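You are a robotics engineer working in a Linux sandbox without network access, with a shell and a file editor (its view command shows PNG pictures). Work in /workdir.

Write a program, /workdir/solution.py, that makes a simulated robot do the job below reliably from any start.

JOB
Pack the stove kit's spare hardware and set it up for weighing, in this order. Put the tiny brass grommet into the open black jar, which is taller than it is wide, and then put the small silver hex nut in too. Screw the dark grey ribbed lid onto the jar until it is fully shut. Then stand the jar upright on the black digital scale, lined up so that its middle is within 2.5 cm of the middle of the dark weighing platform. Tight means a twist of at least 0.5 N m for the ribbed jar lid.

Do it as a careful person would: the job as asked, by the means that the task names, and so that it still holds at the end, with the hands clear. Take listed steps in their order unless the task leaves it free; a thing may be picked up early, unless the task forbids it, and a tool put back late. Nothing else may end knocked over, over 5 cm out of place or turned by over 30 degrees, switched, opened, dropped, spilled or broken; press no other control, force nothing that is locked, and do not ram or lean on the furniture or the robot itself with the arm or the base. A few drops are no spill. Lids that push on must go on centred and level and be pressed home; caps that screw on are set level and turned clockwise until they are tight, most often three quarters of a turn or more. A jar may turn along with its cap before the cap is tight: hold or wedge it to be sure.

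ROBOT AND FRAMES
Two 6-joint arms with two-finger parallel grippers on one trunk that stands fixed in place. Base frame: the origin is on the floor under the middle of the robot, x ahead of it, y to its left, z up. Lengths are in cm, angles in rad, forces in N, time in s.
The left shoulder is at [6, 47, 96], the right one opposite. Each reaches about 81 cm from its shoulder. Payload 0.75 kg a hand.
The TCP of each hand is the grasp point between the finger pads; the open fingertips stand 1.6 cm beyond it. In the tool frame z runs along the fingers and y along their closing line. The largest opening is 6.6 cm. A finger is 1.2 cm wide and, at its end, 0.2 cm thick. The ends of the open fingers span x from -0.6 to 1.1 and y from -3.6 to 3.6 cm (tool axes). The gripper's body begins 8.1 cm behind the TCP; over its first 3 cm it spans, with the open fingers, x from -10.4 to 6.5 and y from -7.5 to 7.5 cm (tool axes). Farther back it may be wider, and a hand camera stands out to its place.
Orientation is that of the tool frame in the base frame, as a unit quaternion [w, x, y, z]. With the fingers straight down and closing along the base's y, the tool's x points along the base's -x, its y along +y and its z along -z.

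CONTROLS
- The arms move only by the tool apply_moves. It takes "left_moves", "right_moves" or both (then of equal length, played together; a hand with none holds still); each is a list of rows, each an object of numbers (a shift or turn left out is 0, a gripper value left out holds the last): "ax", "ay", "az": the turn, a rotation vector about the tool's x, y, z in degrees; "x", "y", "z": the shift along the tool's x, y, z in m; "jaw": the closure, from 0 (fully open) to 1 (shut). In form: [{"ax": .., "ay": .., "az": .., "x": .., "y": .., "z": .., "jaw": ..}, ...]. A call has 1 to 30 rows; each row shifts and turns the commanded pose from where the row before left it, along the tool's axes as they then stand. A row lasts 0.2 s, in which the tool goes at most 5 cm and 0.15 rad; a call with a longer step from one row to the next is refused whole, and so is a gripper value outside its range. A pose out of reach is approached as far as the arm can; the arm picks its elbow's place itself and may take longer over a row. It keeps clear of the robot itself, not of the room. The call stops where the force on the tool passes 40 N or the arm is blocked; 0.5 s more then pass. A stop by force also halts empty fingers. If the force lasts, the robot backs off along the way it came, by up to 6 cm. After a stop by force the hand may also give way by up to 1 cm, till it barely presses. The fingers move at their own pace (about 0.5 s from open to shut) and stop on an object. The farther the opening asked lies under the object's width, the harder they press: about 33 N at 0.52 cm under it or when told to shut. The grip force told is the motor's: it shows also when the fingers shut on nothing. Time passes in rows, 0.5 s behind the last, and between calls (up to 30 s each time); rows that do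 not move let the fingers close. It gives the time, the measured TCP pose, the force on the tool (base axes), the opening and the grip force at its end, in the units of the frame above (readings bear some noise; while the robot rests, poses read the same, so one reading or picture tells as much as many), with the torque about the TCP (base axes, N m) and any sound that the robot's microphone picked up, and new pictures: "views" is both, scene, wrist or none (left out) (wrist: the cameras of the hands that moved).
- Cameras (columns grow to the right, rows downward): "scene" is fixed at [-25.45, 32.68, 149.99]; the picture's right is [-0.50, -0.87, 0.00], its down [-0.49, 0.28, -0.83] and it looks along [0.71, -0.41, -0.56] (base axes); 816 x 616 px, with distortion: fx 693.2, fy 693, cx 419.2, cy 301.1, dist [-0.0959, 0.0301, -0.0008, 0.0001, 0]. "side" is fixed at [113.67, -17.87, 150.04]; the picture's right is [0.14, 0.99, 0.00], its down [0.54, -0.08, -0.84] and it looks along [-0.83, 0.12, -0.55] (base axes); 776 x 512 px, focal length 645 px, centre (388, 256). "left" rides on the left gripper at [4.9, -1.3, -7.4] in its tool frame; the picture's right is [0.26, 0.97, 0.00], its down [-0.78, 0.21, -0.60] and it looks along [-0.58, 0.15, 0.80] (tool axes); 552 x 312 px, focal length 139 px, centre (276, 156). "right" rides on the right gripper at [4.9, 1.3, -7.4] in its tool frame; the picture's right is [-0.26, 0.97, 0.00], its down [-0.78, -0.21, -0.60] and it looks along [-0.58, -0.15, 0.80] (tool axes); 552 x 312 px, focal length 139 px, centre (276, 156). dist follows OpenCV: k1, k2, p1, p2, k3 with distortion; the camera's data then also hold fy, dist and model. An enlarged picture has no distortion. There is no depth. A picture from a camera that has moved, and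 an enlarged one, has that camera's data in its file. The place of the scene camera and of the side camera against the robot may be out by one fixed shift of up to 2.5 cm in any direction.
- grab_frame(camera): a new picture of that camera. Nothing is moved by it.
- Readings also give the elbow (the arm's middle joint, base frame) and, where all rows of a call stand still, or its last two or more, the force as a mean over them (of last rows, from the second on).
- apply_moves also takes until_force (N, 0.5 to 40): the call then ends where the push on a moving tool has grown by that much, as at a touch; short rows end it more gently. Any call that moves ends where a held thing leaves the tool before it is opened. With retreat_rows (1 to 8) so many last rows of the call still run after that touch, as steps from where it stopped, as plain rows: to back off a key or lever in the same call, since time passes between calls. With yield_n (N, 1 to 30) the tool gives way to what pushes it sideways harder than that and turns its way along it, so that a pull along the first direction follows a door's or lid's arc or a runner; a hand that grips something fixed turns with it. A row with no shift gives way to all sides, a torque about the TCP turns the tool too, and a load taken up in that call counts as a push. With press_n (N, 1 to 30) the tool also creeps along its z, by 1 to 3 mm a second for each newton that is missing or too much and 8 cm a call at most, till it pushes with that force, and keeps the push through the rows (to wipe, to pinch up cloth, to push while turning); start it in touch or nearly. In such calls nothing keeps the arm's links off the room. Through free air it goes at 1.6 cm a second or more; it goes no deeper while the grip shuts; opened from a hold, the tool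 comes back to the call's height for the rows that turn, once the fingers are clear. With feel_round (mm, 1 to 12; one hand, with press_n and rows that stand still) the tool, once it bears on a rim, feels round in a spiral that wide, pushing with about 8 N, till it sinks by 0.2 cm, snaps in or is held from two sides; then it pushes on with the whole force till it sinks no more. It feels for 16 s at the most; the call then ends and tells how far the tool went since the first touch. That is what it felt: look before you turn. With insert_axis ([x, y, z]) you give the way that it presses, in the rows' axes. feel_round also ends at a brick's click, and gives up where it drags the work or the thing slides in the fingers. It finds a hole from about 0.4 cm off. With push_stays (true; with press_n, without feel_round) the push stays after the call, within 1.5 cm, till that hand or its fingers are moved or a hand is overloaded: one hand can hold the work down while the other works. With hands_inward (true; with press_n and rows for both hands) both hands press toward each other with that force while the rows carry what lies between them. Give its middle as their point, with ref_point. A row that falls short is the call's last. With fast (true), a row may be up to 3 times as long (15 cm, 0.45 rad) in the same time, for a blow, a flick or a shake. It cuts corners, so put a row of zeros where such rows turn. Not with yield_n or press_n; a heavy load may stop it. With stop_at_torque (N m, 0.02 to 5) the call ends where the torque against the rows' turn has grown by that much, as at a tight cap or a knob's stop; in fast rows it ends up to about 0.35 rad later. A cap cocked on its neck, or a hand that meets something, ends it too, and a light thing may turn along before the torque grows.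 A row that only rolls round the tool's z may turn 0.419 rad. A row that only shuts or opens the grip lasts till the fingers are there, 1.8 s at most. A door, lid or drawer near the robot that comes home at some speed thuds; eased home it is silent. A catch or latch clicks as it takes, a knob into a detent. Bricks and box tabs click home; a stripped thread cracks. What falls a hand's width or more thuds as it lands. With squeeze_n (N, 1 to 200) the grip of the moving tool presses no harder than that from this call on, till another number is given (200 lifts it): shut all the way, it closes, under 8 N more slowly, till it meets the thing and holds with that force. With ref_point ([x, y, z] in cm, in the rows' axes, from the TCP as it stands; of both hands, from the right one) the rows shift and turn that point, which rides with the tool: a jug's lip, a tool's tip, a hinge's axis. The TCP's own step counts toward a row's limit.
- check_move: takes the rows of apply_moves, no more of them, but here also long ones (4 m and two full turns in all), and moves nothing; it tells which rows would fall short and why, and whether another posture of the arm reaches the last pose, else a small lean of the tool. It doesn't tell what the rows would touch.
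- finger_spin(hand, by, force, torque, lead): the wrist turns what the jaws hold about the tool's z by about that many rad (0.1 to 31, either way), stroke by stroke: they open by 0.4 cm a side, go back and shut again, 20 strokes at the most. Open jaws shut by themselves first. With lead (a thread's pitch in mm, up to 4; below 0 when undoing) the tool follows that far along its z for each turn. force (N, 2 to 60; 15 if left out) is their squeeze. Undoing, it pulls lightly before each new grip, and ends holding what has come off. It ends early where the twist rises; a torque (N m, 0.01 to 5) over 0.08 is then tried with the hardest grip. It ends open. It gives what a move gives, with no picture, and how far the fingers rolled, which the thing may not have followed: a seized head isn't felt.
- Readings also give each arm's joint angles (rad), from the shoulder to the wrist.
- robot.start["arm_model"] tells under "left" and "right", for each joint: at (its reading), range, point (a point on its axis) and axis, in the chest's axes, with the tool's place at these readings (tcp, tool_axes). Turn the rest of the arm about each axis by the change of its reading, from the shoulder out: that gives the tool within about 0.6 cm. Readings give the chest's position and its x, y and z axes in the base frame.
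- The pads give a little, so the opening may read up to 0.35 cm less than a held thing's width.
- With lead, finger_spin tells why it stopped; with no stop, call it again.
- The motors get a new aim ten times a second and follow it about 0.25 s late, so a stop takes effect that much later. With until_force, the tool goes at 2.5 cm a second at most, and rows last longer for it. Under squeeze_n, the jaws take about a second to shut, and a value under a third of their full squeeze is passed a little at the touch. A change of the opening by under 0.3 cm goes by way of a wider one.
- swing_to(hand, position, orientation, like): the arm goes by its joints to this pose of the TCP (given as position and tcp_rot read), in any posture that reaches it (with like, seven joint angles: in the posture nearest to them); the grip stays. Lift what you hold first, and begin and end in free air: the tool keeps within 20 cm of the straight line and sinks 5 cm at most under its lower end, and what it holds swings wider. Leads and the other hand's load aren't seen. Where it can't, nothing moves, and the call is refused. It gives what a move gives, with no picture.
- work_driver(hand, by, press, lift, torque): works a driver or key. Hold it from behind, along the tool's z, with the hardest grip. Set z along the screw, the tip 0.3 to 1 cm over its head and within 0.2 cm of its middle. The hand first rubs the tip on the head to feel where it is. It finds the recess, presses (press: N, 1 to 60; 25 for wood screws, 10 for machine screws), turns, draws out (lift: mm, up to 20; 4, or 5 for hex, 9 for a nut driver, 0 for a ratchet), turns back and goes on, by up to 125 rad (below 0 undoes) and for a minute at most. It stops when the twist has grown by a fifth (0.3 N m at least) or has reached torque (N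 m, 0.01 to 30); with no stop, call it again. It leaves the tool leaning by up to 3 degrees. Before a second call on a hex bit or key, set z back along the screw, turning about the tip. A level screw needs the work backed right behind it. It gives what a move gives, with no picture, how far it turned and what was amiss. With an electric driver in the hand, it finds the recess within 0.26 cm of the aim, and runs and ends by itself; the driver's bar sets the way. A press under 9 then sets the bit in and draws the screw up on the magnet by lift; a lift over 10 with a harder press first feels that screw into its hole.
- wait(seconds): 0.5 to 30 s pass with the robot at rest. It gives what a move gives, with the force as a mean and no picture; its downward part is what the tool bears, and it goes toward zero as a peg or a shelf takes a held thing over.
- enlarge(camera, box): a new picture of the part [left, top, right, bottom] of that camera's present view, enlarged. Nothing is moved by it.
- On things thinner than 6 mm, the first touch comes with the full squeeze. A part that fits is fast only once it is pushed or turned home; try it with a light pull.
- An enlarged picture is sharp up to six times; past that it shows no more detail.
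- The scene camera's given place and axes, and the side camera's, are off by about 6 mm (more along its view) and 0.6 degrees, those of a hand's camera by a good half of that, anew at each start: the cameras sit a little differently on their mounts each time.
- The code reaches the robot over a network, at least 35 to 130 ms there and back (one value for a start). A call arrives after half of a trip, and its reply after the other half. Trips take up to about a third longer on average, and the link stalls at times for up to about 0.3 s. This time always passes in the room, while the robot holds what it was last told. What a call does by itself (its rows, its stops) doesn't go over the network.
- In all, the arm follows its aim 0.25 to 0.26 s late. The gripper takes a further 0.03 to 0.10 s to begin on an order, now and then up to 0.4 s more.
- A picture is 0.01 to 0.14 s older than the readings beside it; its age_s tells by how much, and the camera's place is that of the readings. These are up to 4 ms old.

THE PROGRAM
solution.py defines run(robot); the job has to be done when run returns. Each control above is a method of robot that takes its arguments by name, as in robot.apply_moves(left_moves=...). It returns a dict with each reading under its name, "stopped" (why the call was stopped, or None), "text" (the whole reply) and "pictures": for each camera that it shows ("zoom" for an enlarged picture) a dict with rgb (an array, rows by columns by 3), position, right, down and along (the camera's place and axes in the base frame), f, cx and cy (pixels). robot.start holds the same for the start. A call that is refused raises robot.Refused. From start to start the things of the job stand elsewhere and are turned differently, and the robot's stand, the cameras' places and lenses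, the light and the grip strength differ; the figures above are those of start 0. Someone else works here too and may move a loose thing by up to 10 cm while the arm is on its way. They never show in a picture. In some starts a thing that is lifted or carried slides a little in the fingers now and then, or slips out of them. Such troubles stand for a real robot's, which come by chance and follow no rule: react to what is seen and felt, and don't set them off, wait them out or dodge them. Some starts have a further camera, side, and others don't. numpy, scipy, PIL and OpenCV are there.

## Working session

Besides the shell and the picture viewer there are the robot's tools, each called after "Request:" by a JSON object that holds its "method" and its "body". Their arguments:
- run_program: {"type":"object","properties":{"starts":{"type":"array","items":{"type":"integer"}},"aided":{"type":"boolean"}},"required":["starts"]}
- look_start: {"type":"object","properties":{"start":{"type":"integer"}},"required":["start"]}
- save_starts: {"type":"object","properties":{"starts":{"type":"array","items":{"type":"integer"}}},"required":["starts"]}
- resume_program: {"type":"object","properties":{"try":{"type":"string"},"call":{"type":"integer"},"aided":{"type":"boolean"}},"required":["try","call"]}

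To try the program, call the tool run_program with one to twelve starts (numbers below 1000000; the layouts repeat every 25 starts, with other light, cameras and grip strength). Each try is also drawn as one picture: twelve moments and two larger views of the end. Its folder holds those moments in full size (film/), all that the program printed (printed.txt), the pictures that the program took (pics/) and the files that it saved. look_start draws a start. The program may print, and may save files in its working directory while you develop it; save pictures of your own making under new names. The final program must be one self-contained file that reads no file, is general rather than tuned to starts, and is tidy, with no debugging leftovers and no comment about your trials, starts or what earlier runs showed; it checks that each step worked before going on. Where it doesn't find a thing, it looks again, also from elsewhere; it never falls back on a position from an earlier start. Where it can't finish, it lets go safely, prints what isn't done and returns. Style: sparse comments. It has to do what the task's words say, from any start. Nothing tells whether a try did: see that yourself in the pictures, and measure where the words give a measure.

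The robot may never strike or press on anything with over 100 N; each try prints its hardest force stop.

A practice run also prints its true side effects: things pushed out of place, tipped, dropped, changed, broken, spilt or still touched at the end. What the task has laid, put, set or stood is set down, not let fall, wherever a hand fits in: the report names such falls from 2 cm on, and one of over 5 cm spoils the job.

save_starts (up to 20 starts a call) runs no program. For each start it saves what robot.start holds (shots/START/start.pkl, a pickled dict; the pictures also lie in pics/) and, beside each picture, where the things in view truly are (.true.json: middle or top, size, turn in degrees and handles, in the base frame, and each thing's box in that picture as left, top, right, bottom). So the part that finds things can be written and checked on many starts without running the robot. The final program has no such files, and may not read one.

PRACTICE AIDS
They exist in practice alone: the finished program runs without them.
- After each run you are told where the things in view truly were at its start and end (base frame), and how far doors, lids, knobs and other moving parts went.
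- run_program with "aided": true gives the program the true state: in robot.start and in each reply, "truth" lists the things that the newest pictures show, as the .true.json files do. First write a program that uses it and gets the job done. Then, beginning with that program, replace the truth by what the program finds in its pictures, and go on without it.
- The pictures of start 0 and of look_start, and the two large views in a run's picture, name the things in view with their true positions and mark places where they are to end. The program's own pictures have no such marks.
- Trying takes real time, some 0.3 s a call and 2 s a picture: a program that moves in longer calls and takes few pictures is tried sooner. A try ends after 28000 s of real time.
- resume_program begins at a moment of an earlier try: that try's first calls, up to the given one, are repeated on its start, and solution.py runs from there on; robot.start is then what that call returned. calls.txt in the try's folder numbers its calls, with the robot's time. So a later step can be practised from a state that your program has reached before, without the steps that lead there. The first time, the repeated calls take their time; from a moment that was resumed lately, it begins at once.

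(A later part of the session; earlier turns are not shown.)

```bash
cd /workdir && cat runs/012_start22/out.txt | cut -c1-200 | sed 's/apply //' | grep -v ' l 5  \[' 
```

```text
# restored [32.07, 17.03, 95.12] [32.07, 17.04, 95.12]
169 196.7 l 4  [31.9, 17.26, 95.73] F [-2.5, 0.8, -5.1] M -0.02 w 6.62 0.0
# [ 0.07 -0.06 -0.01] 0.004
# jar by holder [31.5  18.37 86.07] [31.69 17.94 86.07] 0.487
172 198.7 r 6  [30.4, 13.4, 91.72] F [0.5, 3.6, -2.3] M -0.07 w 6.62 0.2
# [-0.02 -0.04  0.02] 0.007
173 200.5 r 6  [31.8, 16.56, 91.4] F [-2.2, -3.3, -4.1] M -0.04 w 6.62 0.0
# [-0.08  0.13  0.39] 0.01
174 201.7 r 2 {'squeeze_n': 200} [31.71, 16.59, 91.4] F [1.4, 3.5, -0.2] M 0.03 w 5.32 33.0
# [0.02 0.06 0.34] 0.008 [([32.0, 17.8, 93.4], -88.0, 0), ([32.1, 17.8, 89.8], 20.0, 0)]
# lid [-0.06  0.02] 0.886
178 204.3 l 9  [31.92, 17.24, 94.94] F [-2.4, 4.5, -2.9] M -0.04 w 6.62 0.1
# [ 0.02  0.05 -0.3 ] 0.003
179 205.7 l 4  [31.95, 17.17, 94.79] F [1.1, 1.4, -0.4] M -0.02 w 6.62 0.2
180 207.4 l 2 {'squeeze_n': 200} [31.89, 17.21, 94.81] F [-3.2, 5.4, 0.1] M 0.02 w 5.48 32.8
# shut [ 0.04  0.02 -0.14] 0.004 [0.01 0.04 0.17] 0.003
# 0.5 6.46 lag -0.004 M 0.02 -0.03 [([32.1, 17.8, 93.4], -99.0, 0), ([32.1, 17.8, 89.8], 20.0, 0)] [-0.02  0.12  0.31]
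# 0.3 6.46 lag -0.007 M 0.07 -0.06 [([32.0, 17.8, 93.4], -110.0, 0), ([32.1, 17.8, 89.8], 20.0, 0)] [0.04 0.09 0.31]
# 0.1 6.4 lag -0.006 M 0.08 -0.08 [([32.1, 17.8, 93.4], -122.0, 1), ([32.1, 17.8, 89.8], 20.0, 0)] [-0.02  0.12  0.31]
# -0.1 6.4 lag -0.007 M 0.08 0.0 [([32.0, 17.8, 93.4], -133.0, 0), ([32.1, 17.8, 89.9], 20.0, 0)] [-0.03  0.11  0.29]
# -0.3 6.4 lag -0.008 M 0.12 -0.06 [([32.1, 17.8, 93.4], -145.0, 1), ([32.1, 17.8, 89.9], 20.0, 0)] [-0.03  0.11  0.29]
# -0.5 6.4 lag -0.009 M 0.11 -0.05 [([32.1, 17.8, 93.4], -156.0, 1), ([32.1, 17.8, 89.9], 20.0, 1)] [-0.03  0.11  0.29]
# -0.7 6.4 lag -0.01 M 0.09 -0.07 [([32.1, 17.8, 93.4], -168.0, 1), ([32.1, 17.8, 89.9], 20.0, 1)] [-0.03  0.11  0.29]
195 220.2 l 2 {'squeeze_n': 200} [31.89, 17.16, 94.63] F [-0.9, 1.3, -0.2] M 0.06 w 6.61 0.0
196 223.8 l 15  [31.91, 17.3, 94.69] F [-2.0, 1.6, -0.7] M -0.05 w 6.61 0.0
# [ 0.05 -0.04 -0.07] 0.005
197 225.5 l 2 {'squeeze_n': 200} [31.95, 17.34, 94.71] F [-2.0, 3.9, -0.6] M -0.01 w 5.45 32.9
# shut [-0.02 -0.08 -0.13] 0.005 [-0.03  0.1   0.18] 0.005
# 0.5 6.35 lag -0.004 M 0.07 -0.09 [([32.1, 17.8, 93.4], 180.0, 1), ([32.1, 17.8, 89.9], 20.0, 1)] [-0.01  0.11  0.24]
# 0.3 6.35 lag -0.005 M 0.12 -0.1 [([32.1, 17.8, 93.3], 168.0, 1), ([32.1, 17.8, 89.9], 20.0, 1)] [-0.01  0.11  0.24]
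# 0.1 6.35 lag -0.001 M 0.03 -0.04 [([32.1, 17.8, 93.3], 156.0, 1), ([32.1, 17.8, 89.9], 20.0, 1)] [-0.01  0.11  0.24]
# -0.1 6.35 lag -0.002 M 0.06 -0.08 [([32.1, 17.8, 93.3], 145.0, 1), ([32.1, 17.8, 89.9], 20.0, 1)] [-0.01  0.11  0.24]
# -0.3 6.35 lag -0.003 M 0.04 -0.02 [([32.1, 17.8, 93.3], 134.0, 1), ([32.1, 17.8, 89.9], 20.0, 1)] [-0.01  0.11  0.24]
# -0.5 6.35 lag -0.004 M 0.06 -0.06 [([32.1, 17.8, 93.3], 122.0, 1), ([32.1, 17.8, 89.9], 20.0, 1)] [-0.02  0.1   0.22]
# -0.7 6.35 lag -0.003 M 0.12 -0.03 [([32.1, 17.8, 93.3], 111.0, 1), ([32.1, 17.8, 89.9], 20.0, 1)] [-0.02  0.1   0.22]
212 238.3 l 2 {'squeeze_n': 200} [31.95, 17.24, 94.57] F [0.5, 1.1, 0.7] M 0.02 w 6.61 0.1
213 241.9 l 15  [31.86, 17.24, 94.56] F [-2.8, 4.2, -3.2] M -0.07 w 6.61 0.1
# [ 0.05  0.01 -0.09] 0.008
214 243.8 l 2 {'squeeze_n': 200} [31.92, 17.3, 94.59] F [-1.4, 2.1, 0.1] M -0.05 w 5.38 32.3
# shut [ 0.03 -0.08 -0.09] 0.003 [0.03 0.04 0.13] 0.005
# 0.5 6.19 lag -0.002 M 0.08 -0.05 [([32.1, 17.8, 93.3], 99.0, 1), ([32.2, 17.8, 90.0], 20.0, 1)] [-0.01  0.11  0.24]
# 0.3 6.19 lag -0.007 M 0.12 -0.06 [([32.1, 17.8, 93.3], 88.0, 1), ([32.1, 17.8, 90.0], 20.0, 1)] [-0.01  0.11  0.24]
# 0.1 6.19 lag 0.001 M 0.06 0.0 [([32.1, 17.8, 93.3], 76.0, 1), ([32.1, 17.8, 90.0], 20.0, 1)] [-0.01  0.11  0.24]
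# -0.1 6.19 lag -0.006 M 0.09 -0.06 [([32.1, 17.8, 93.3], 65.0, 1), ([32.1, 17.8, 90.0], 20.0, 1)] [-0.01  0.11  0.24]
# -0.3 6.24 lag -0.007 M 0.06 -0.01 [([32.1, 17.8, 93.3], 54.0, 1), ([32.1, 17.8, 90.0], 20.0, 0)] [-0.01  0.11  0.24]
# -0.5 6.24 lag -0.004 M 0.09 -0.05 [([32.1, 17.8, 93.3], 42.0, 1), ([32.1, 17.8, 90.0], 20.0, 0)] [-0.02  0.1   0.22]
# -0.7 6.19 lag -0.005 M 0.11 -0.07 [([32.1, 17.8, 93.3], 31.0, 1), ([32.1, 17.8, 90.0], 20.0, 0)] [-0.02  0.1   0.22]
229 256.6 l 2 {'squeeze_n': 200} [31.91, 17.18, 94.45] F [0.0, 0.5, 0.4] M 0.05 w 6.58 0.0
230 260.2 l 15  [32.19, 17.79, 94.47] F [1.2, 6.2, 1.6] M -0.28 w 6.56 0.1
# [-0.25 -0.57  0.  ] 0.018
231 261.6 l 4  [32.19, 17.79, 94.46] F [-2.2, 9.5, -1.2] M -0.29 w 6.56 0.0
232 263.0 l 4  [32.21, 17.76, 94.45] F [-2.8, 11.7, -0.3] M -0.36 w 6.57 0.1
233 264.4 l 4  [32.23, 17.75, 94.46] F [4.9, 8.2, 5.6] M -0.41 w 6.56 0.1
234 265.7 l 4  [32.26, 17.74, 94.45] F [5.7, 5.7, 6.5] M -0.38 w 6.52 0.1
235 267.1 l 4  [32.26, 17.72, 94.45] F [5.9, 9.3, 5.7] M -0.39 w 6.49 0.1
236 268.5 l 4  [32.25, 17.71, 94.45] F [4.3, 12.6, 2.6] M -0.41 w 6.48 0.1
237 269.7 l 2 {'squeeze_n': 200} [32.31, 17.69, 94.46] F [5.2, 12.5, 2.7] M 0.03 w 5.43 33.0
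# shut [-0.36 -0.42 -0.05] 0.02 [-0.7   0.47  0.28] 0.015
# 0.5 6.24 lag -0.057 M 0.54 -0.44 [([32.7, 17.4, 93.1], 19.0, 1), ([32.7, 17.4, 89.8], 20.0, 1)] [-0.7   0.49  0.33]
# 0.3 6.24 lag -0.082 M 0.91 -0.76 [([32.7, 17.4, 93.1], 10.0, 1), ([32.7, 17.4, 89.8], 20.0, 1)] [-0.57  0.44  0.33]
# 0.1 6.24 lag -0.107 M 1.27 -1.06 [([32.5, 17.4, 93.1], 0.0, 1), ([32.5, 17.4, 89.8], 18.0, 1)] [-0.45  0.39  0.33]
# -0.1 6.24 lag -0.117 M 1.5 -1.32 [([32.4, 17.5, 93.1], -8.0, 2), ([32.5, 17.6, 89.9], 11.0, 2)] [-0.4   0.37  0.33]
```

```bash
cd /workdir && ls && wc -l src/*.py && cat src/a_base.py src/b_arm.py
```

```text
__pycache__
an1.py
an2.py
an3.py
an4.py
an5.py
dev.py
kin.py
mont.py
off.py
pics
reg.py
runs
shots
solution.py
src
start0
t1.py
t10.py
t11.py
t2.py
t3.py
t4.py
t5.py
t6.py
t7.py
t8.py
t9.py
tab.py
tab2.py
v
   61 src/a_base.py
  216 src/b_arm.py
  255 src/c_cal.py
   84 src/d_see.py
  178 src/e_job.py
  794 total
"""Packs a grommet and a nut into a jar, screws the lid on and stands the jar on the scale.

Lengths are in cm and angles in rad. The arms are first calibrated on the grain of the bench,
so that every later pose is a true one rather than one read from the motors.
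"""
import cv2
import numpy as np
from scipy.optimize import least_squares
from scipy.spatial.transform import Rotation

BENCH_GUESS = 86.0
UP = np.array([0.0, 0.0, 1.0])
DOWN = np.diag([-1.0, 1.0, -1.0])
REAL_JOINTS = [0, 1, 3, 4, 5, 6]
OPEN = 6.6
TIP = np.array([0.3, 0.0, 1.6])


class Trouble(Exception):
    """A step did not work."""


def rot(vector):
    return cv2.Rodrigues(np.array(vector, float))[0]


def rotvec(matrix):
    sine = np.array([matrix[2, 1] - matrix[1, 2], matrix[0, 2] - matrix[2, 0], matrix[1, 0] - matrix[0, 1]]) / 2
    size = np.linalg.norm(sine)
    return sine * (np.arctan2(size, (np.trace(matrix) - 1) / 2) / size if size > 1e-9 else 1)


def squared_up(matrix):
    u, _, vt = np.linalg.svd(matrix)
    return u @ vt


def wrap(angle):
    return (angle + np.pi) % (2 * np.pi) - np.pi


def heading(angle):
    return np.array([np.cos(angle), np.sin(angle), 0.0])


def gap(a, b):
    return float(np.hypot(a[0] - b[0], a[1] - b[1]))


def facing(yaw, tilt=0.0, toward=None):
    """Fingers down, the camera looking along yaw, then swung up by tilt toward a heading."""
    return rot(np.cross(heading(yaw if toward is None else toward), UP) * tilt) @ rot(UP * yaw) @ DOWN


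def swing_and_yaw(R):
    axis = np.cross(-UP, R[:, 2])
    swing = axis * np.arctan2(np.linalg.norm(axis), -R[2, 2]) / max(np.linalg.norm(axis), 1e-9)
    level = rot(-swing) @ R @ DOWN
    return swing, np.arctan2(level[1, 0], level[0, 0])


class Link:
    """The robot and its newest readings."""

    def __init__(self, robot):
        self.robot = robot
        self.readings = robot.start

    def call(self, control, **arguments):
        try:
            reply = getattr(self.robot, control)(**arguments)
        except self.robot.Refused as refusal:
            raise Trouble(f"{control} was refused: {refusal}") from None
        if "left_position" in reply:
            self.readings = reply
        return reply


class Arm:
    """One arm: its kinematics, their calibration, and moves that allow for the play in its joints."""

    # Spread of: six joint zeros, sag of shoulder, elbow and wrist, camera shift, camera turn.
    SPREAD = np.array([0.025, 0.01, 0.01, 0.06, 0.04, 0.05] + [0.008] * 3 + [0.03] * 3 + [0.005] * 3)
    SAGGING = [1, 2, 4]

    def __init__(self, link, name):
        self.link, self.name = link, name
        start = link.readings
        model = start["arm_model"][name]
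        chest = np.array(start["chest position"], float)
        self.zero, self.limits, self.axes, self.points = (
            np.array(model[key], float)[REAL_JOINTS] for key in ("at", "range", "axis", "point"))
        self.axes /= np.linalg.norm(self.axes, axis=1, keepdims=True)
        self.points += chest
        self.tool = np.array(model["tcp"]) + chest, squared_up(np.array(model["tool_axes"]).T)
        self.shoulder = self.points[1]
        self.side = np.sign(self.shoulder[1])
        self.hand_length = np.linalg.norm(self.tool[0] - self.points[4])
        self.fix, self.expected = np.zeros((2, len(self.SPREAD)))
        self.mount = None
        self.width = OPEN
        self.sent = self.chain(self.joints)[:2]
        self.aim, self.way = self.joints, np.zeros(6)
        self.learnt = np.zeros((6, 2))
        self.doubt = np.array([np.diag([0.01, 0.005]) ** 2] * 6)

    def read(self, what):
        return np.array(self.link.readings[f"{self.name}_{what}"], float)

    @property
    def joints(self):
        return self.read("joint angles")[REAL_JOINTS]

    @property
    def opening(self):
        return float(self.read("gripper_width"))

    @property
    def pose(self):
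        return self.true(self.joints)[:2]

    def chain(self, q):
        R, shift, axes, points = np.eye(3), np.zeros(3), [], []
        for axis, point, angle in zip(self.axes, self.points, q - self.zero):
            axes.append(R @ axis)
            points.append(R @ point + shift)
            turn = rot(axis * angle)
            shift, R = shift + R @ (point - turn @ point), R @ turn
        p, axes = R @ self.tool[0] + shift, np.array(axes)
        return p, R @ self.tool[1], np.vstack([np.cross(axes, p - np.array(points)).T, axes.T])

    def levers(self, q):
        return self.chain(q)[2][2, self.SAGGING] / 30

    def true(self, q):
        bent = q + self.fix[:6]
        bent[self.SAGGING] += self.fix[6:9] * self.levers(q)
        return self.chain(bent)

    def solve(self, p, R, q):
        weight = np.array([1, 1, 1, 20, 20, 20])
        for _ in range(60):
            at, axes, J = self.true(q)
            error = np.r_[p - at, rotvec(R @ axes.T)] * weight
            if np.abs(error).max() < 0.003:
                break
            J = J * weight[:, None]
            step = np.linalg.solve(J.T @ J + 0.3 * np.eye(6), J.T @ error)
            q = q + step * min(1, 0.3 / np.abs(step).max())
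        if np.abs(error).max() > 0.15 or (q < self.limits[:, 0] + 0.03).any() or (q > self.limits[:, 1] - 0.03).any():
            raise Trouble(f"the {self.name} arm can't reach {np.round(p, 1)}")
        return q

    def bearing(self, p):
        return np.arctan2(p[1] - self.shoulder[1], p[0] - self.shoulder[0])

    def stretch(self, p, R):
        return np.linalg.norm(p - self.hand_length * R[:, 2] - self.shoulder)

    def lean_for(self, p, limit=57.5):
        """The least outward tilt of the fingers with which p is in easy reach, or None."""
        for tilt in np.arange(0, 1.1, 0.05):
            if self.stretch(p, facing(self.bearing(p), tilt)) <= limit:
                return tilt
        return None

    def play(self, q, way):
        """How far the motors' aim has to lead joints that move this way."""
        out = gap(self.chain(q)[0] - self.hand_length * self.chain(q)[1][:, 2], self.shoulder)
        middle = np.array([0, 0.003 - 0.00055 * out, -0.005, 0, 0, 0]) + self.learnt[:, 0]
        half = np.array([0.003, 0.00042 * out, 0.008, 0.003, 0.004, 0.003]) + self.learnt[:, 1]
        return middle + way * np.maximum(half, 0.001)

    def learn(self, travel):
        miss = self.aim - self.joints
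        for j in np.flatnonzero(self.way):
            self.doubt[j] += np.diag([1e-6 + (0.01 * travel) ** 2, (0.003 * travel) ** 2])
            h = np.array([1, self.way[j]])
            gain = self.doubt[j] @ h / (h @ self.doubt[j] @ h + 0.002 ** 2)
            self.learnt[j] += gain * np.clip(miss[j], -0.04, 0.04)
            self.doubt[j] -= np.outer(gain, h @ self.doubt[j])

    def rows_to(self, p, R):
        start, axes = self.sent
        turn = rotvec(axes.T @ R)
        count = int(max(np.linalg.norm(p - start) / 4.8, np.linalg.norm(turn) / 0.145)) + 1
        self.sent = p, R
        shifts = [(axes @ rot(turn * i / count)).T @ (p - start) / count / 100 for i in range(count)]
        return [dict(zip(("x", "y", "z", "ax", "ay", "az"), map(float, np.r_[shift, np.degrees(turn) / count])))
                for shift in shifts]

    def send(self, rows, **options):
        """Plays rows; tells whether they ran in full."""
        for i in range(0, len(rows), 30):
            reply = self.link.call("apply_moves", **{self.name + "_moves": rows[i:i + 30]}, **options)
            if reply["stopped"] or any("out of reach" in key for key in reply):
                self.resume()
                return False
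        return True

    def resume(self):
        """Takes the present posture as the aim, after something else has set the motors' aim."""
        self.aim, self.way = self.joints, np.zeros(6)
        self.sent = self.chain(self.aim + self.play(self.aim, self.way))[:2]
        self.doubt[:, 0, 0] += 0.015 ** 2

    def route(self, goals, pace):
        """Postures along straight lines through the goals; the wrist never rolls past its stop."""
        q, postures = self.aim, []
        a, A = self.true(q)[:2]
        for b, B in goals:
            (swing_a, yaw_a), (swing_b, yaw_b) = swing_and_yaw(A), swing_and_yaw(B)
            yaw_a, yaw_b = (self.bearing(p) + wrap(yaw - self.bearing(p)) for p, yaw in ((a, yaw_a), (b, yaw_b)))
            turn = np.hypot(np.linalg.norm(swing_b - swing_a), yaw_b - yaw_a)
            count = int(max(np.linalg.norm(b - a) / pace, turn / 0.12)) + 1
            for t in np.arange(1, count + 1) / count:
                R = rot(swing_a + t * (swing_b - swing_a)) @ facing(yaw_a + t * (yaw_b - yaw_a))
                q = self.solve(a + t * (b - a), R, q)
                postures.append(q)
            a, A = b, B
        return postures

    def relax(self):
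        """Rows that wait for the joints and then take the lead off them, lest they creep on."""
        return [{}, {}] + self.rows_to(*self.chain(self.aim + self.play(self.aim, np.zeros(6)))[:2])

    def follow(self, postures, free=True, **options):
        rows, travel, self.way = [], 0.0, np.zeros(6)
        for q in postures:
            step = q - self.aim
            self.way = np.where(np.abs(step) > 0.0007, np.sign(step), self.way)
            self.aim, travel = q, travel + np.abs(step[:5]).max()
            rows += self.rows_to(*self.chain(q + self.play(q, self.way))[:2])
        done = self.send(rows + self.relax(), **options)
        if done and free:
            self.learn(travel)
        return done

    def move(self, *goals, pace=3.5, free=True):
        if not self.follow(self.route(goals, pace), free):
            raise Trouble(f"the {self.name} arm was stopped on its way")

    def swing(self, q):
        """Goes to a posture by the joints."""
        p, R, _ = self.chain(q + self.play(q, np.zeros(6)))
        x, y, z, w = Rotation.from_matrix(R).as_quat()
        reply = self.link.call("swing_to", hand=self.name, position=p.tolist(), orientation=[w, x, y, z],
                               like=np.insert(q, 2, 0).tolist())
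        if reply["stopped"] or np.abs(self.joints - q).max() > 0.3:
            self.resume()
            raise Trouble(f"the {self.name} arm didn't get to its posture")
        self.sent, self.aim, self.way = (p, R), q, np.zeros(6)

    def miss(self):
        (p, R), (goal, axes) = self.pose, self.true(self.aim)[:2]
        return goal - p, np.linalg.norm(rotvec(axes @ R.T))

    def settle(self, within=0.15, tries=6):
        """Nudges the joints that friction has left off their aim."""
        for _ in range(tries):
            shift, turn = self.miss()
            if np.hypot(*shift[:2]) < within and abs(shift[2]) < 1.5 * within and turn < 0.1 * within:
                return True
            off = self.aim - self.joints
            effect = np.abs(off) * np.array([45, 45, 35, 20, 20, 6])
            self.way = np.where(effect > min(0.5 * within, 0.6 * effect.max()), np.sign(off), 0)
            if not self.send(self.rows_to(*self.chain(self.aim + self.play(self.aim, self.way))[:2]) + self.relax()):
                raise Trouble(f"the {self.name} arm was stopped on its way")
            self.learn(0)
        return False

    def jaws(self, width, squeeze=200):
        self.width = width
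        self.send([{"jaw": float(np.clip(1 - width / OPEN, 0, 1))}, {}], squeeze_n=squeeze)
        return self.opening
```

```bash
cd /workdir && cat src/c_cal.py src/d_see.py
```

```text
def blur(image, sigma):
    return cv2.GaussianBlur(image, (0, 0), sigma)


def ramp(value, low, high):
    return np.clip((value - low) / (high - low), 0, 1)


def finger_pieces(opening):
    """Convex pieces of the two fingers in the tool frame, from the tips back."""
    sections = [(1.6, -0.16, 0.84, 0, 0.16), (-0.4, -0.83, 1.25, 0.18, 1.03), (-3.1, -1.75, 1.8, 0.42, 2.2),
                (-3.9, -2.2, 2.6, 0.4, 2.2), (-4.9, -2.7, 3.0, 0.4, 2.2), (-7.2, -3, 2.4, 0.2, 2.6)]
    return [np.array([(x, side * (opening / 2 + y), s[0]) for s in pair for x in s[1:3] for y in s[3:]])
            for pair in zip(sections, sections[1:]) for side in (1, -1)]


class Shot:
    """A picture of a hand's camera, with the camera's calibrated place."""

    def __init__(self, arm, picture):
        self.arm, self.joints, self.opening = arm, arm.joints, arm.opening
        f, cx, cy = picture["f"], picture["cx"], picture["cy"]
        self.K = np.array([[f, 0, cx - 0.5], [0, picture.get("fy", f), cy - 0.5], [0, 0, 1]])
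        self.rgb = np.ascontiguousarray(picture["rgb"])
        if "dist" in picture:
            self.rgb = cv2.undistort(self.rgb, self.K, np.array(picture["dist"], float))
        if arm.mount is None:
            p, R, _ = arm.chain(self.joints)
            axes = squared_up(np.array([picture["right"], picture["down"], picture["along"]], float).T)
            arm.mount = R.T @ (np.array(picture["position"]) - p), R.T @ axes
        self.slack = np.zeros(6)
        self.place()

    def place(self):
        p, R, self.J = self.arm.true(self.joints)
        self.tool = p + self.slack[:3], rot(self.slack[3:]) @ R
        turn = rot(self.arm.fix[12:])
        self.p = self.carried(TIP + self.arm.fix[9:12] + turn @ (self.arm.mount[0] - TIP))
        self.R = self.tool[1] @ turn @ self.arm.mount[1]

    def carried(self, points):
        return self.tool[0] + points @ self.tool[1].T

    def sensitivity(self):
        """The camera's shift and turn by the arm's calibration values and by the shot's own slack."""
        from_tool, from_tips = np.eye(6), np.eye(6)
        from_tool[:3, 3:] = np.cross(np.eye(3), self.p - self.tool[0]).T
        from_tips[:3, 3:] = np.cross(np.eye(3), self.p - self.carried(TIP)).T
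        by_joint = from_tool @ self.J
        by_sag = by_joint[:, Arm.SAGGING] * self.arm.levers(self.joints)
        return np.hstack([by_joint, by_sag, from_tips @ np.kron(np.eye(2), self.tool[1])]), from_tool

    def pixels(self, points):
        v = (np.asarray(points) - self.p) @ self.R @ self.K.T
        return v[..., :2] / np.maximum(v[..., 2:], 0.2)

    def outline(self, cloud):
        return cv2.convexHull(self.pixels(cloud).astype(np.float32))[:, 0]

    def cover(self, clouds, margin=0):
        """The pixels that these convex bodies cover."""
        mask = np.zeros(self.rgb.shape[:2], np.uint8)
        for cloud in clouds:
            cv2.fillConvexPoly(mask, np.round(self.outline(cloud)).astype(np.int32), 1)
        return cv2.dilate(mask, np.ones((2 * margin + 1,) * 2)) > 0

    def fingers(self):
        return self.cover([self.carried(piece) for piece in finger_pieces(self.opening)], int(self.K[0, 0] / 100) + 2)

    def tints(self):
        """Lightness, redness and yellowness of each pixel against the wood, as log ratios."""
        r, g, b = np.log(blur(self.rgb.astype(np.float32), 0.5) + 6).transpose(2, 0, 1)
        tints = [(r + g + b) / 3, r - g, g - b]
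        wood = (tints[0] > 3.9) & (tints[1] > 0.12) & (tints[1] < 0.6) & (abs(tints[2] - 0.1) < 0.25)
        usual = [np.median(t[wood]) for t in tints] if wood.mean() > 0.02 else [4.85, 0.28, 0.1]
        return [t - u for t, u in zip(tints, usual)]

    def flat(self, image, corner, size, cell, z):
        """The image laid onto the level plane at z (rows along x), and its pixels per cm there."""
        H = self.K @ self.R.T @ np.array([[0, cell, corner[0] - self.p[0]], [cell, 0, corner[1] - self.p[1]],
                                          [0, 0, z - self.p[2]]])
        laid = cv2.warpPerspective(image, H, size[::-1], flags=cv2.INTER_LINEAR | cv2.WARP_INVERSE_MAP)
        i, j = np.ogrid[:size[0], :size[1]]
        depth = H[2, 0] * j + H[2, 1] * i + H[2, 2]
        detail = np.sqrt(abs(np.linalg.det(H)) / np.maximum(depth, 1) ** 3) / cell * (depth > 1)
        laid[depth <= 1] = 0
        return laid, detail

    def edges(self, cloud, image, hidden, reach):
        """Near the outline of a convex body: where the image rises outward, the normals, and how steeply."""
        hull = self.outline(cloud)
        sides = np.roll(hull, -1, 0) - hull
        lengths = np.linalg.norm(sides, axis=1)
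        along = np.linspace(0, lengths.sum(), 150, endpoint=False)
        index = np.searchsorted(np.cumsum(lengths), along, "right")
        tangents = sides[index] / lengths[index, None]
        points = hull[index] + tangents * (along - (np.cumsum(lengths) - lengths)[index])[:, None]
        normals = tangents[:, ::-1] * [1, -1]
        offsets = np.arange(-reach - 1, reach + 1.1, 0.25)
        grid = (points[:, None] + offsets[:, None] * normals[:, None]).astype(np.float32)
        profile = cv2.remap(image, grid, None, cv2.INTER_CUBIC)
        seen = cv2.remap(hidden.astype(np.uint8), grid, None, cv2.INTER_NEAREST, borderValue=1).max(1) == 0
        rise = profile[:, 8:] - profile[:, :-8]
        return (points + offsets[4:-4][rise.argmax(1), None] * normals)[seen], normals[seen], rise.max(1)[seen]

    def trace(self, bodies, mix, spread, reach, hidden):
        """Fits the values of bodies(values), convex clouds, to the edges in a mix of the colours.

        Gives the values and the share of the outlines that lies on edges.
        """
        image = blur(self.rgb.astype(np.float32) @ np.float32(mix), 0.7)
        values, spread = np.zeros(len(spread)), np.array(spread, float)
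        scale = self.K[0, 0] / ((bodies(values)[0].mean(0) - self.p) @ self.R[:, 2])

        def misses(values):
            return np.concatenate([(normals * points).sum(1) - (normals @ self.pixels(cloud).T).max(1)
                                   for cloud, (points, normals, _) in zip(bodies(values), lines)])

        for part in (1, 0.7, 0.4, 0.2, 0):
            lines = [self.edges(cloud, image, hidden, max(2.0, part * reach * scale)) for cloud in bodies(values)]
            weights = ramp(np.concatenate([line[2] for line in lines]), 3, 12)
            if weights.sum() < 15:
                return values, 0.0
            tolerance = max(0.5, 0.1 * part * reach * scale)
            values = least_squares(lambda v: np.r_[weights * np.arcsinh(misses(v) / tolerance), 2 * v / spread], values,
                                   loss="soft_l1", x_scale=spread, max_nfev=15).x
        on_edge = abs(misses(values)) < max(1.0, 0.07 * scale)
        return values, float((weights * on_edge).sum() / max(len(weights), 60))


class Calibration:
    """Fits both arms' errors and the bench's height so that the grain lines up in all shots."""

    CORNER, CELL, SIZE = np.array([14.0, -55.0]), 0.125, (400, 960)
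    SLACK = np.array([0.04] * 3 + [0.0015] * 3)

    def __init__(self, arms):
        self.arms, self.shots, self.z = arms, [], BENCH_GUESS

    @staticmethod
    def fingertips(shots):
        """Finds how a camera sits against its fingertips, from shots of them on different grounds."""
        shot, arm = shots[0], shots[0].arm
        shot.rgb = np.max([s.rgb for s in shots], 0).clip(0, 140)
        pieces = finger_pieces(shot.opening)
        for reach in (0.7, 0.2):
            shot.place()
            shift, share = shot.trace(lambda v: [shot.carried(piece - v) for piece in pieces[:2]], (1, 0, 0), [0.4] * 3,
                                      reach, shot.cover([shot.carried(piece) for piece in pieces[2:]]))
            arm.fix[9:12] += shift
        arm.expected[9:12] = arm.fix[9:12]
        return share > 0.6

    def grain(self, shot):
        laid, detail = shot.flat(blur(shot.rgb.astype(np.float32) + 2, 0.5), self.CORNER, self.SIZE, self.CELL, self.z)
        laid = np.maximum(laid, 1)
        light, soft = np.log(laid.sum(2)), np.log(blur(laid, 1))
        red, warm = soft[..., 0] - soft[..., 1], soft[..., 0] - soft[..., 2]
        usable = (detail > 2.2) & (light > 4.3)
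        wood = usable & (red > 0.15) & (red < 0.7)
        if wood.sum() > 200:
            off = [a - np.median(a[wood]) for a in (red, warm, light)]
            wood = usable & (abs(off[0]) < 0.16) & (abs(off[1]) < 0.22) & (abs(off[2] + 0.1) < 0.6)
        mask = cv2.erode(wood.astype(np.uint8), np.ones((7, 7))).astype(np.float32)

        def mean(image, sigma):
            return blur(image * mask, sigma) / (blur(mask, sigma) + 1e-4)

        band = mean(light, 1) - mean(light, 4)
        return (np.clip(band / np.sqrt(mean(band * band, 6) + 1e-5), -2.5, 2.5) * mask).astype(np.float32), mask

    def matches(self, first, second, reach, half, step):
        """Patches of one grain map found in another: both places and a weight matrix for each."""
        (F, M), (G, N) = first, (np.pad(a, reach) for a in second)
        shared = cv2.blur(M * cv2.dilate(second[1], np.ones((reach, reach))), (2 * half, 2 * half))
        found = []
        for i, j in np.argwhere(shared[half:-half:step, half:-half:step] > 0.5) * step:
            here, there = np.s_[i:i + 2 * half, j:j + 2 * half], np.s_[i:i + 2 * (half + reach), j:j + 2 * (half + reach)]
            f, g = F[here], G[there]
            cross, own, other = (cv2.matchTemplate(a, b, cv2.TM_CCORR)
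                                 for a, b in ((g, f), (N[there], f * f), (g * g, M[here])))
            score = cross / np.sqrt((np.maximum(own, 0) + 20) * (np.maximum(other, 0) + 20))
            a, b = np.unravel_index(score.argmax(), score.shape)
            if score[a, b] < 0.45 or min(a, b) < 1 or max(a, b) >= 2 * reach:
                continue
            k = score[a - 1:a + 2, b - 1:b + 2].astype(float)
            twist = (k[2, 2] + k[0, 0] - k[0, 2] - k[2, 0]) / 4
            peak = -np.array([[k[2, 1] + k[0, 1] - 2 * k[1, 1], twist], [twist, k[1, 2] + k[1, 0] - 2 * k[1, 1]]])
            if np.linalg.eigvalsh(peak)[0] < 0.003:
                continue
            fine = np.linalg.solve(peak, [k[2, 1] - k[0, 1], k[1, 2] - k[1, 0]]) / 2
            if np.abs(fine).max() > 1:
                continue
            energy, index = f * f * N[there][a:a + 2 * half, b:b + 2 * half], np.arange(2 * half)
            middle = np.array([i, j]) + np.array([energy.sum(1) @ index, energy.sum(0) @ index]) / energy.sum()
            spot = self.CORNER + middle * self.CELL
            weight = np.linalg.cholesky(peak * 20 / (1.1 - k[1, 1])).T / self.CELL
            found.append(np.r_[spot, self.z, spot + (np.array([a, b]) - reach + fine) * self.CELL, self.z, weight.ravel()])
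        return np.array(found)

    def on_bench(self, shot, rays):
        d = rays @ shot.R.T
        v = d * (self.z - shot.p[2]) / d[:, 2:]
        by_shift = np.concatenate([np.broadcast_to(np.eye(2), (len(d), 2, 2)), -d[:, :2, None] / d[:, 2:, None]], 2)
        by_turn = by_shift @ np.stack([np.cross(axis, v) for axis in np.eye(3)], 2)
        return (shot.p + v)[:, :2], np.concatenate([by_shift, by_turn], 2)

    def adjust(self, ties, loose):
        count, own = len(self.shots), len(Arm.SPREAD)
        spread = np.r_[1.0, Arm.SPREAD, Arm.SPREAD, np.tile(self.SLACK, count)]
        expected = np.concatenate([[0], *(arm.expected for arm in self.arms), np.zeros(6 * count)])
        for tolerance in np.geomspace(loose, 1.5, 10):
            H, g, fits = np.zeros((6 * count, 6 * count)), np.zeros(6 * count), np.zeros(count)
            for i, j, rays_i, rays_j, weight, span in ties:
                (a, Ja), (b, Jb) = self.on_bench(self.shots[i], rays_i), self.on_bench(self.shots[j], rays_j)
                height = self.shots[i].p[2] + self.shots[j].p[2] - 2 * self.z
                J = np.concatenate([Ja, -Jb], 2)
                J[:, :, [2, 8]] -= (a - b)[..., None] / height
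                error, J = (weight @ (a - b)[..., None])[..., 0] * span / height, weight @ J * span / height
                size = (error ** 2).sum(1)
                trusted = (J * (0.3 / (1 + size / tolerance ** 2) ** 2)[:, None, None]).reshape(-1, 12)
                index = np.r_[6 * i:6 * i + 6, 6 * j:6 * j + 6]
                H[np.ix_(index, index)] += trusted.T @ J.reshape(-1, 12)
                g[index] += trusted.T @ error.ravel()
                fits[[i, j]] += (size < 2).sum()
            A = np.zeros((6 * count, len(spread)))
            A[2::6, 0] = -1
            for i, shot in enumerate(self.shots):
                at, slack = 1 + own * self.arms.index(shot.arm), 1 + 2 * own + 6 * i
                A[6 * i:6 * i + 6, at:at + own], A[6 * i:6 * i + 6, slack:slack + 6] = shot.sensitivity()
            x = np.concatenate([[self.z - BENCH_GUESS], *(arm.fix for arm in self.arms), *(s.slack for s in self.shots)])
            x -= np.linalg.solve(A.T @ H @ A + np.diag(spread ** -2), A.T @ g + (x - expected) / spread ** 2)
            self.z = BENCH_GUESS + x[0]
            for arm, values in zip(self.arms, x[1:1 + 2 * own].reshape(2, own)):
                arm.fix = values
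            for shot, values in zip(self.shots, x[1 + 2 * own:].reshape(count, 6)):
                shot.slack = values
                shot.place()
        return fits

    def fit(self):
        """Tells whether the shots of both arms agree well."""
        for reach, half, step, loose in ((32, 28, 36, 60), (10, 20, 28, 15), (4, 20, 20, 3)):
            grains, ties = [self.grain(shot) for shot in self.shots], []
            for i, a in enumerate(self.shots):
                for j, b in enumerate(self.shots[:i]):
                    found = self.matches(grains[i], grains[j], reach, half, step)
                    if len(found) >= 4:
                        ties.append((i, j, (found[:, :3] - a.p) @ a.R, (found[:, 3:6] - b.p) @ b.R,
                                     found[:, 6:].reshape(-1, 2, 2), a.p[2] + b.p[2] - 2 * self.z))
            fits = self.adjust(ties, loose)
        good = [shot.arm for shot, count in zip(self.shots, fits) if count > 100]
        return all(good.count(arm) >= 5 for arm in self.arms)


def rings(*levels):
    angles = np.linspace(0, 2 * np.pi, 48, endpoint=False)
    return np.array([(radius * np.cos(a), radius * np.sin(a), z) for radius, z in levels for a in angles])


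class Thing:
    """A round thing that stands on the bench: its shape, its look and where it was last seen."""

    CORNER, CELL, SIZE = np.array([14.0, -52.0]), 0.2, (260, 540)

    def __init__(self, name, profile, shade, mix, traced=None):
        self.name, self.shade, self.mix = name, shade, mix
        self.reshape(profile, traced)
        self.p = None

    def reshape(self, profile, traced=None):
        self.cloud, self.traced = rings(*profile), rings(*(traced or profile))
        self.radius, self.height = np.max(profile, 0)

    def evidence(self, shot, bench):
        """For each place on the bench: how much the shot looks like the thing there, and how well it is seen."""
        light, red, yellow = shot.tints()
        wood = ramp(abs(red), 0.22, 0.12) * ramp(abs(yellow), 0.2, 0.1) * ramp(light, -1.2, -0.8)
        hidden = shot.fingers()
        if self.shade is not black:
            across = int(shot.K[0, 0] / 14)
            hidden |= cv2.morphologyEx(np.uint8(light < -1.2), cv2.MORPH_OPEN, np.ones((across, across))) > 0
        image = np.dstack([self.shade(light, red, yellow), wood, np.ones_like(wood)]) * ~hidden[..., None]
        half = int((self.radius + 1.3) / self.CELL)
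        distance = np.hypot(*np.mgrid[-half:half + 1, -half:half + 1]) * self.CELL

        def mean(height, region):
            laid, detail = shot.flat(image.astype(np.float32), self.CORNER, self.SIZE, self.CELL, bench + height)
            shade, wooden, seen = cv2.filter2D(laid, -1, region / region.sum()).transpose(2, 0, 1)
            return shade / np.maximum(seen, 0.05), wooden / np.maximum(seen, 0.05), seen, detail

        disc, ring = distance < 0.85 * self.radius, abs(distance - self.radius - 0.8) < 0.35
        inside, _, seen, detail = mean(self.height, disc)
        around, wooden, _, _ = mean(self.height, ring)
        if self.height > 2 * self.radius:
            inside = np.minimum(inside, mean(self.height / 2, disc)[0])
            around, wooden = around / 2, 2 * wooden
        score = np.maximum(inside - around, 0) * ramp(wooden, 0.3, 0.8)
        return score, ramp(seen, 0.6, 0.9) * ramp(detail * min(self.radius, 1), 1.2, 5)

    def candidates(self, shots, bench):
        """The likeliest places, each with its score, best first."""
        scores, weights = np.array([self.evidence(shot, bench) for shot in shots]).transpose(1, 0, 2, 3)
        fused, found = (scores * weights).sum(0) / (weights.sum(0) + 0.15), []
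        for _ in range(4):
            i, j = np.unravel_index(fused.argmax(), fused.shape)
            found.append((np.r_[self.CORNER + np.array([i, j]) * self.CELL, bench], float(fused[i, j])))
            cv2.circle(fused, (int(j), int(i)), int((self.radius + 1.5) / self.CELL), 0, -1)
        return found

    def measure(self, shot, p, reach=0.5):
        """The place near p at which the outline fits best, and the share of it that lies on edges."""
        shift, share = shot.trace(lambda v: [self.traced + p + np.r_[v, 0]], self.mix, [1, 1], reach, shot.fingers())
        return p + np.r_[shift, 0], share


def brassy(light, red, yellow):
    return ramp(yellow, 0.1, 0.3)


def silvery(light, red, yellow):
    return ramp(red, -0.1, -0.2) * ramp(light, -0.2, 0.2) * ramp(yellow, 0.15, 0.05)


def grey(light, red, yellow):
    return ramp(red, -0.15, -0.25) * ramp(abs(light + 0.3), 0.8, 0.6)


def black(light, red, yellow):
    return ramp(light, -0.7, -1.1)


def the_things():
    return (Thing("grommet", [(0.67, 0), (0.65, 0.3), (0.4, 0.7)], brassy, (0, 0, 1)),
            Thing("nut", [(0.9, 0), (0.9, 0.8)], silvery, (0, 0, -1), [(0.85, 0.8)]),
            Thing("lid", [(2.8, 0), (2.8, 1.7)], grey, (1, 0, -0.4)),
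            Thing("jar", [(2.8, 0), (2.8, 5.7), (2.55, 7.6)], black, (1, 0, 0)))
```

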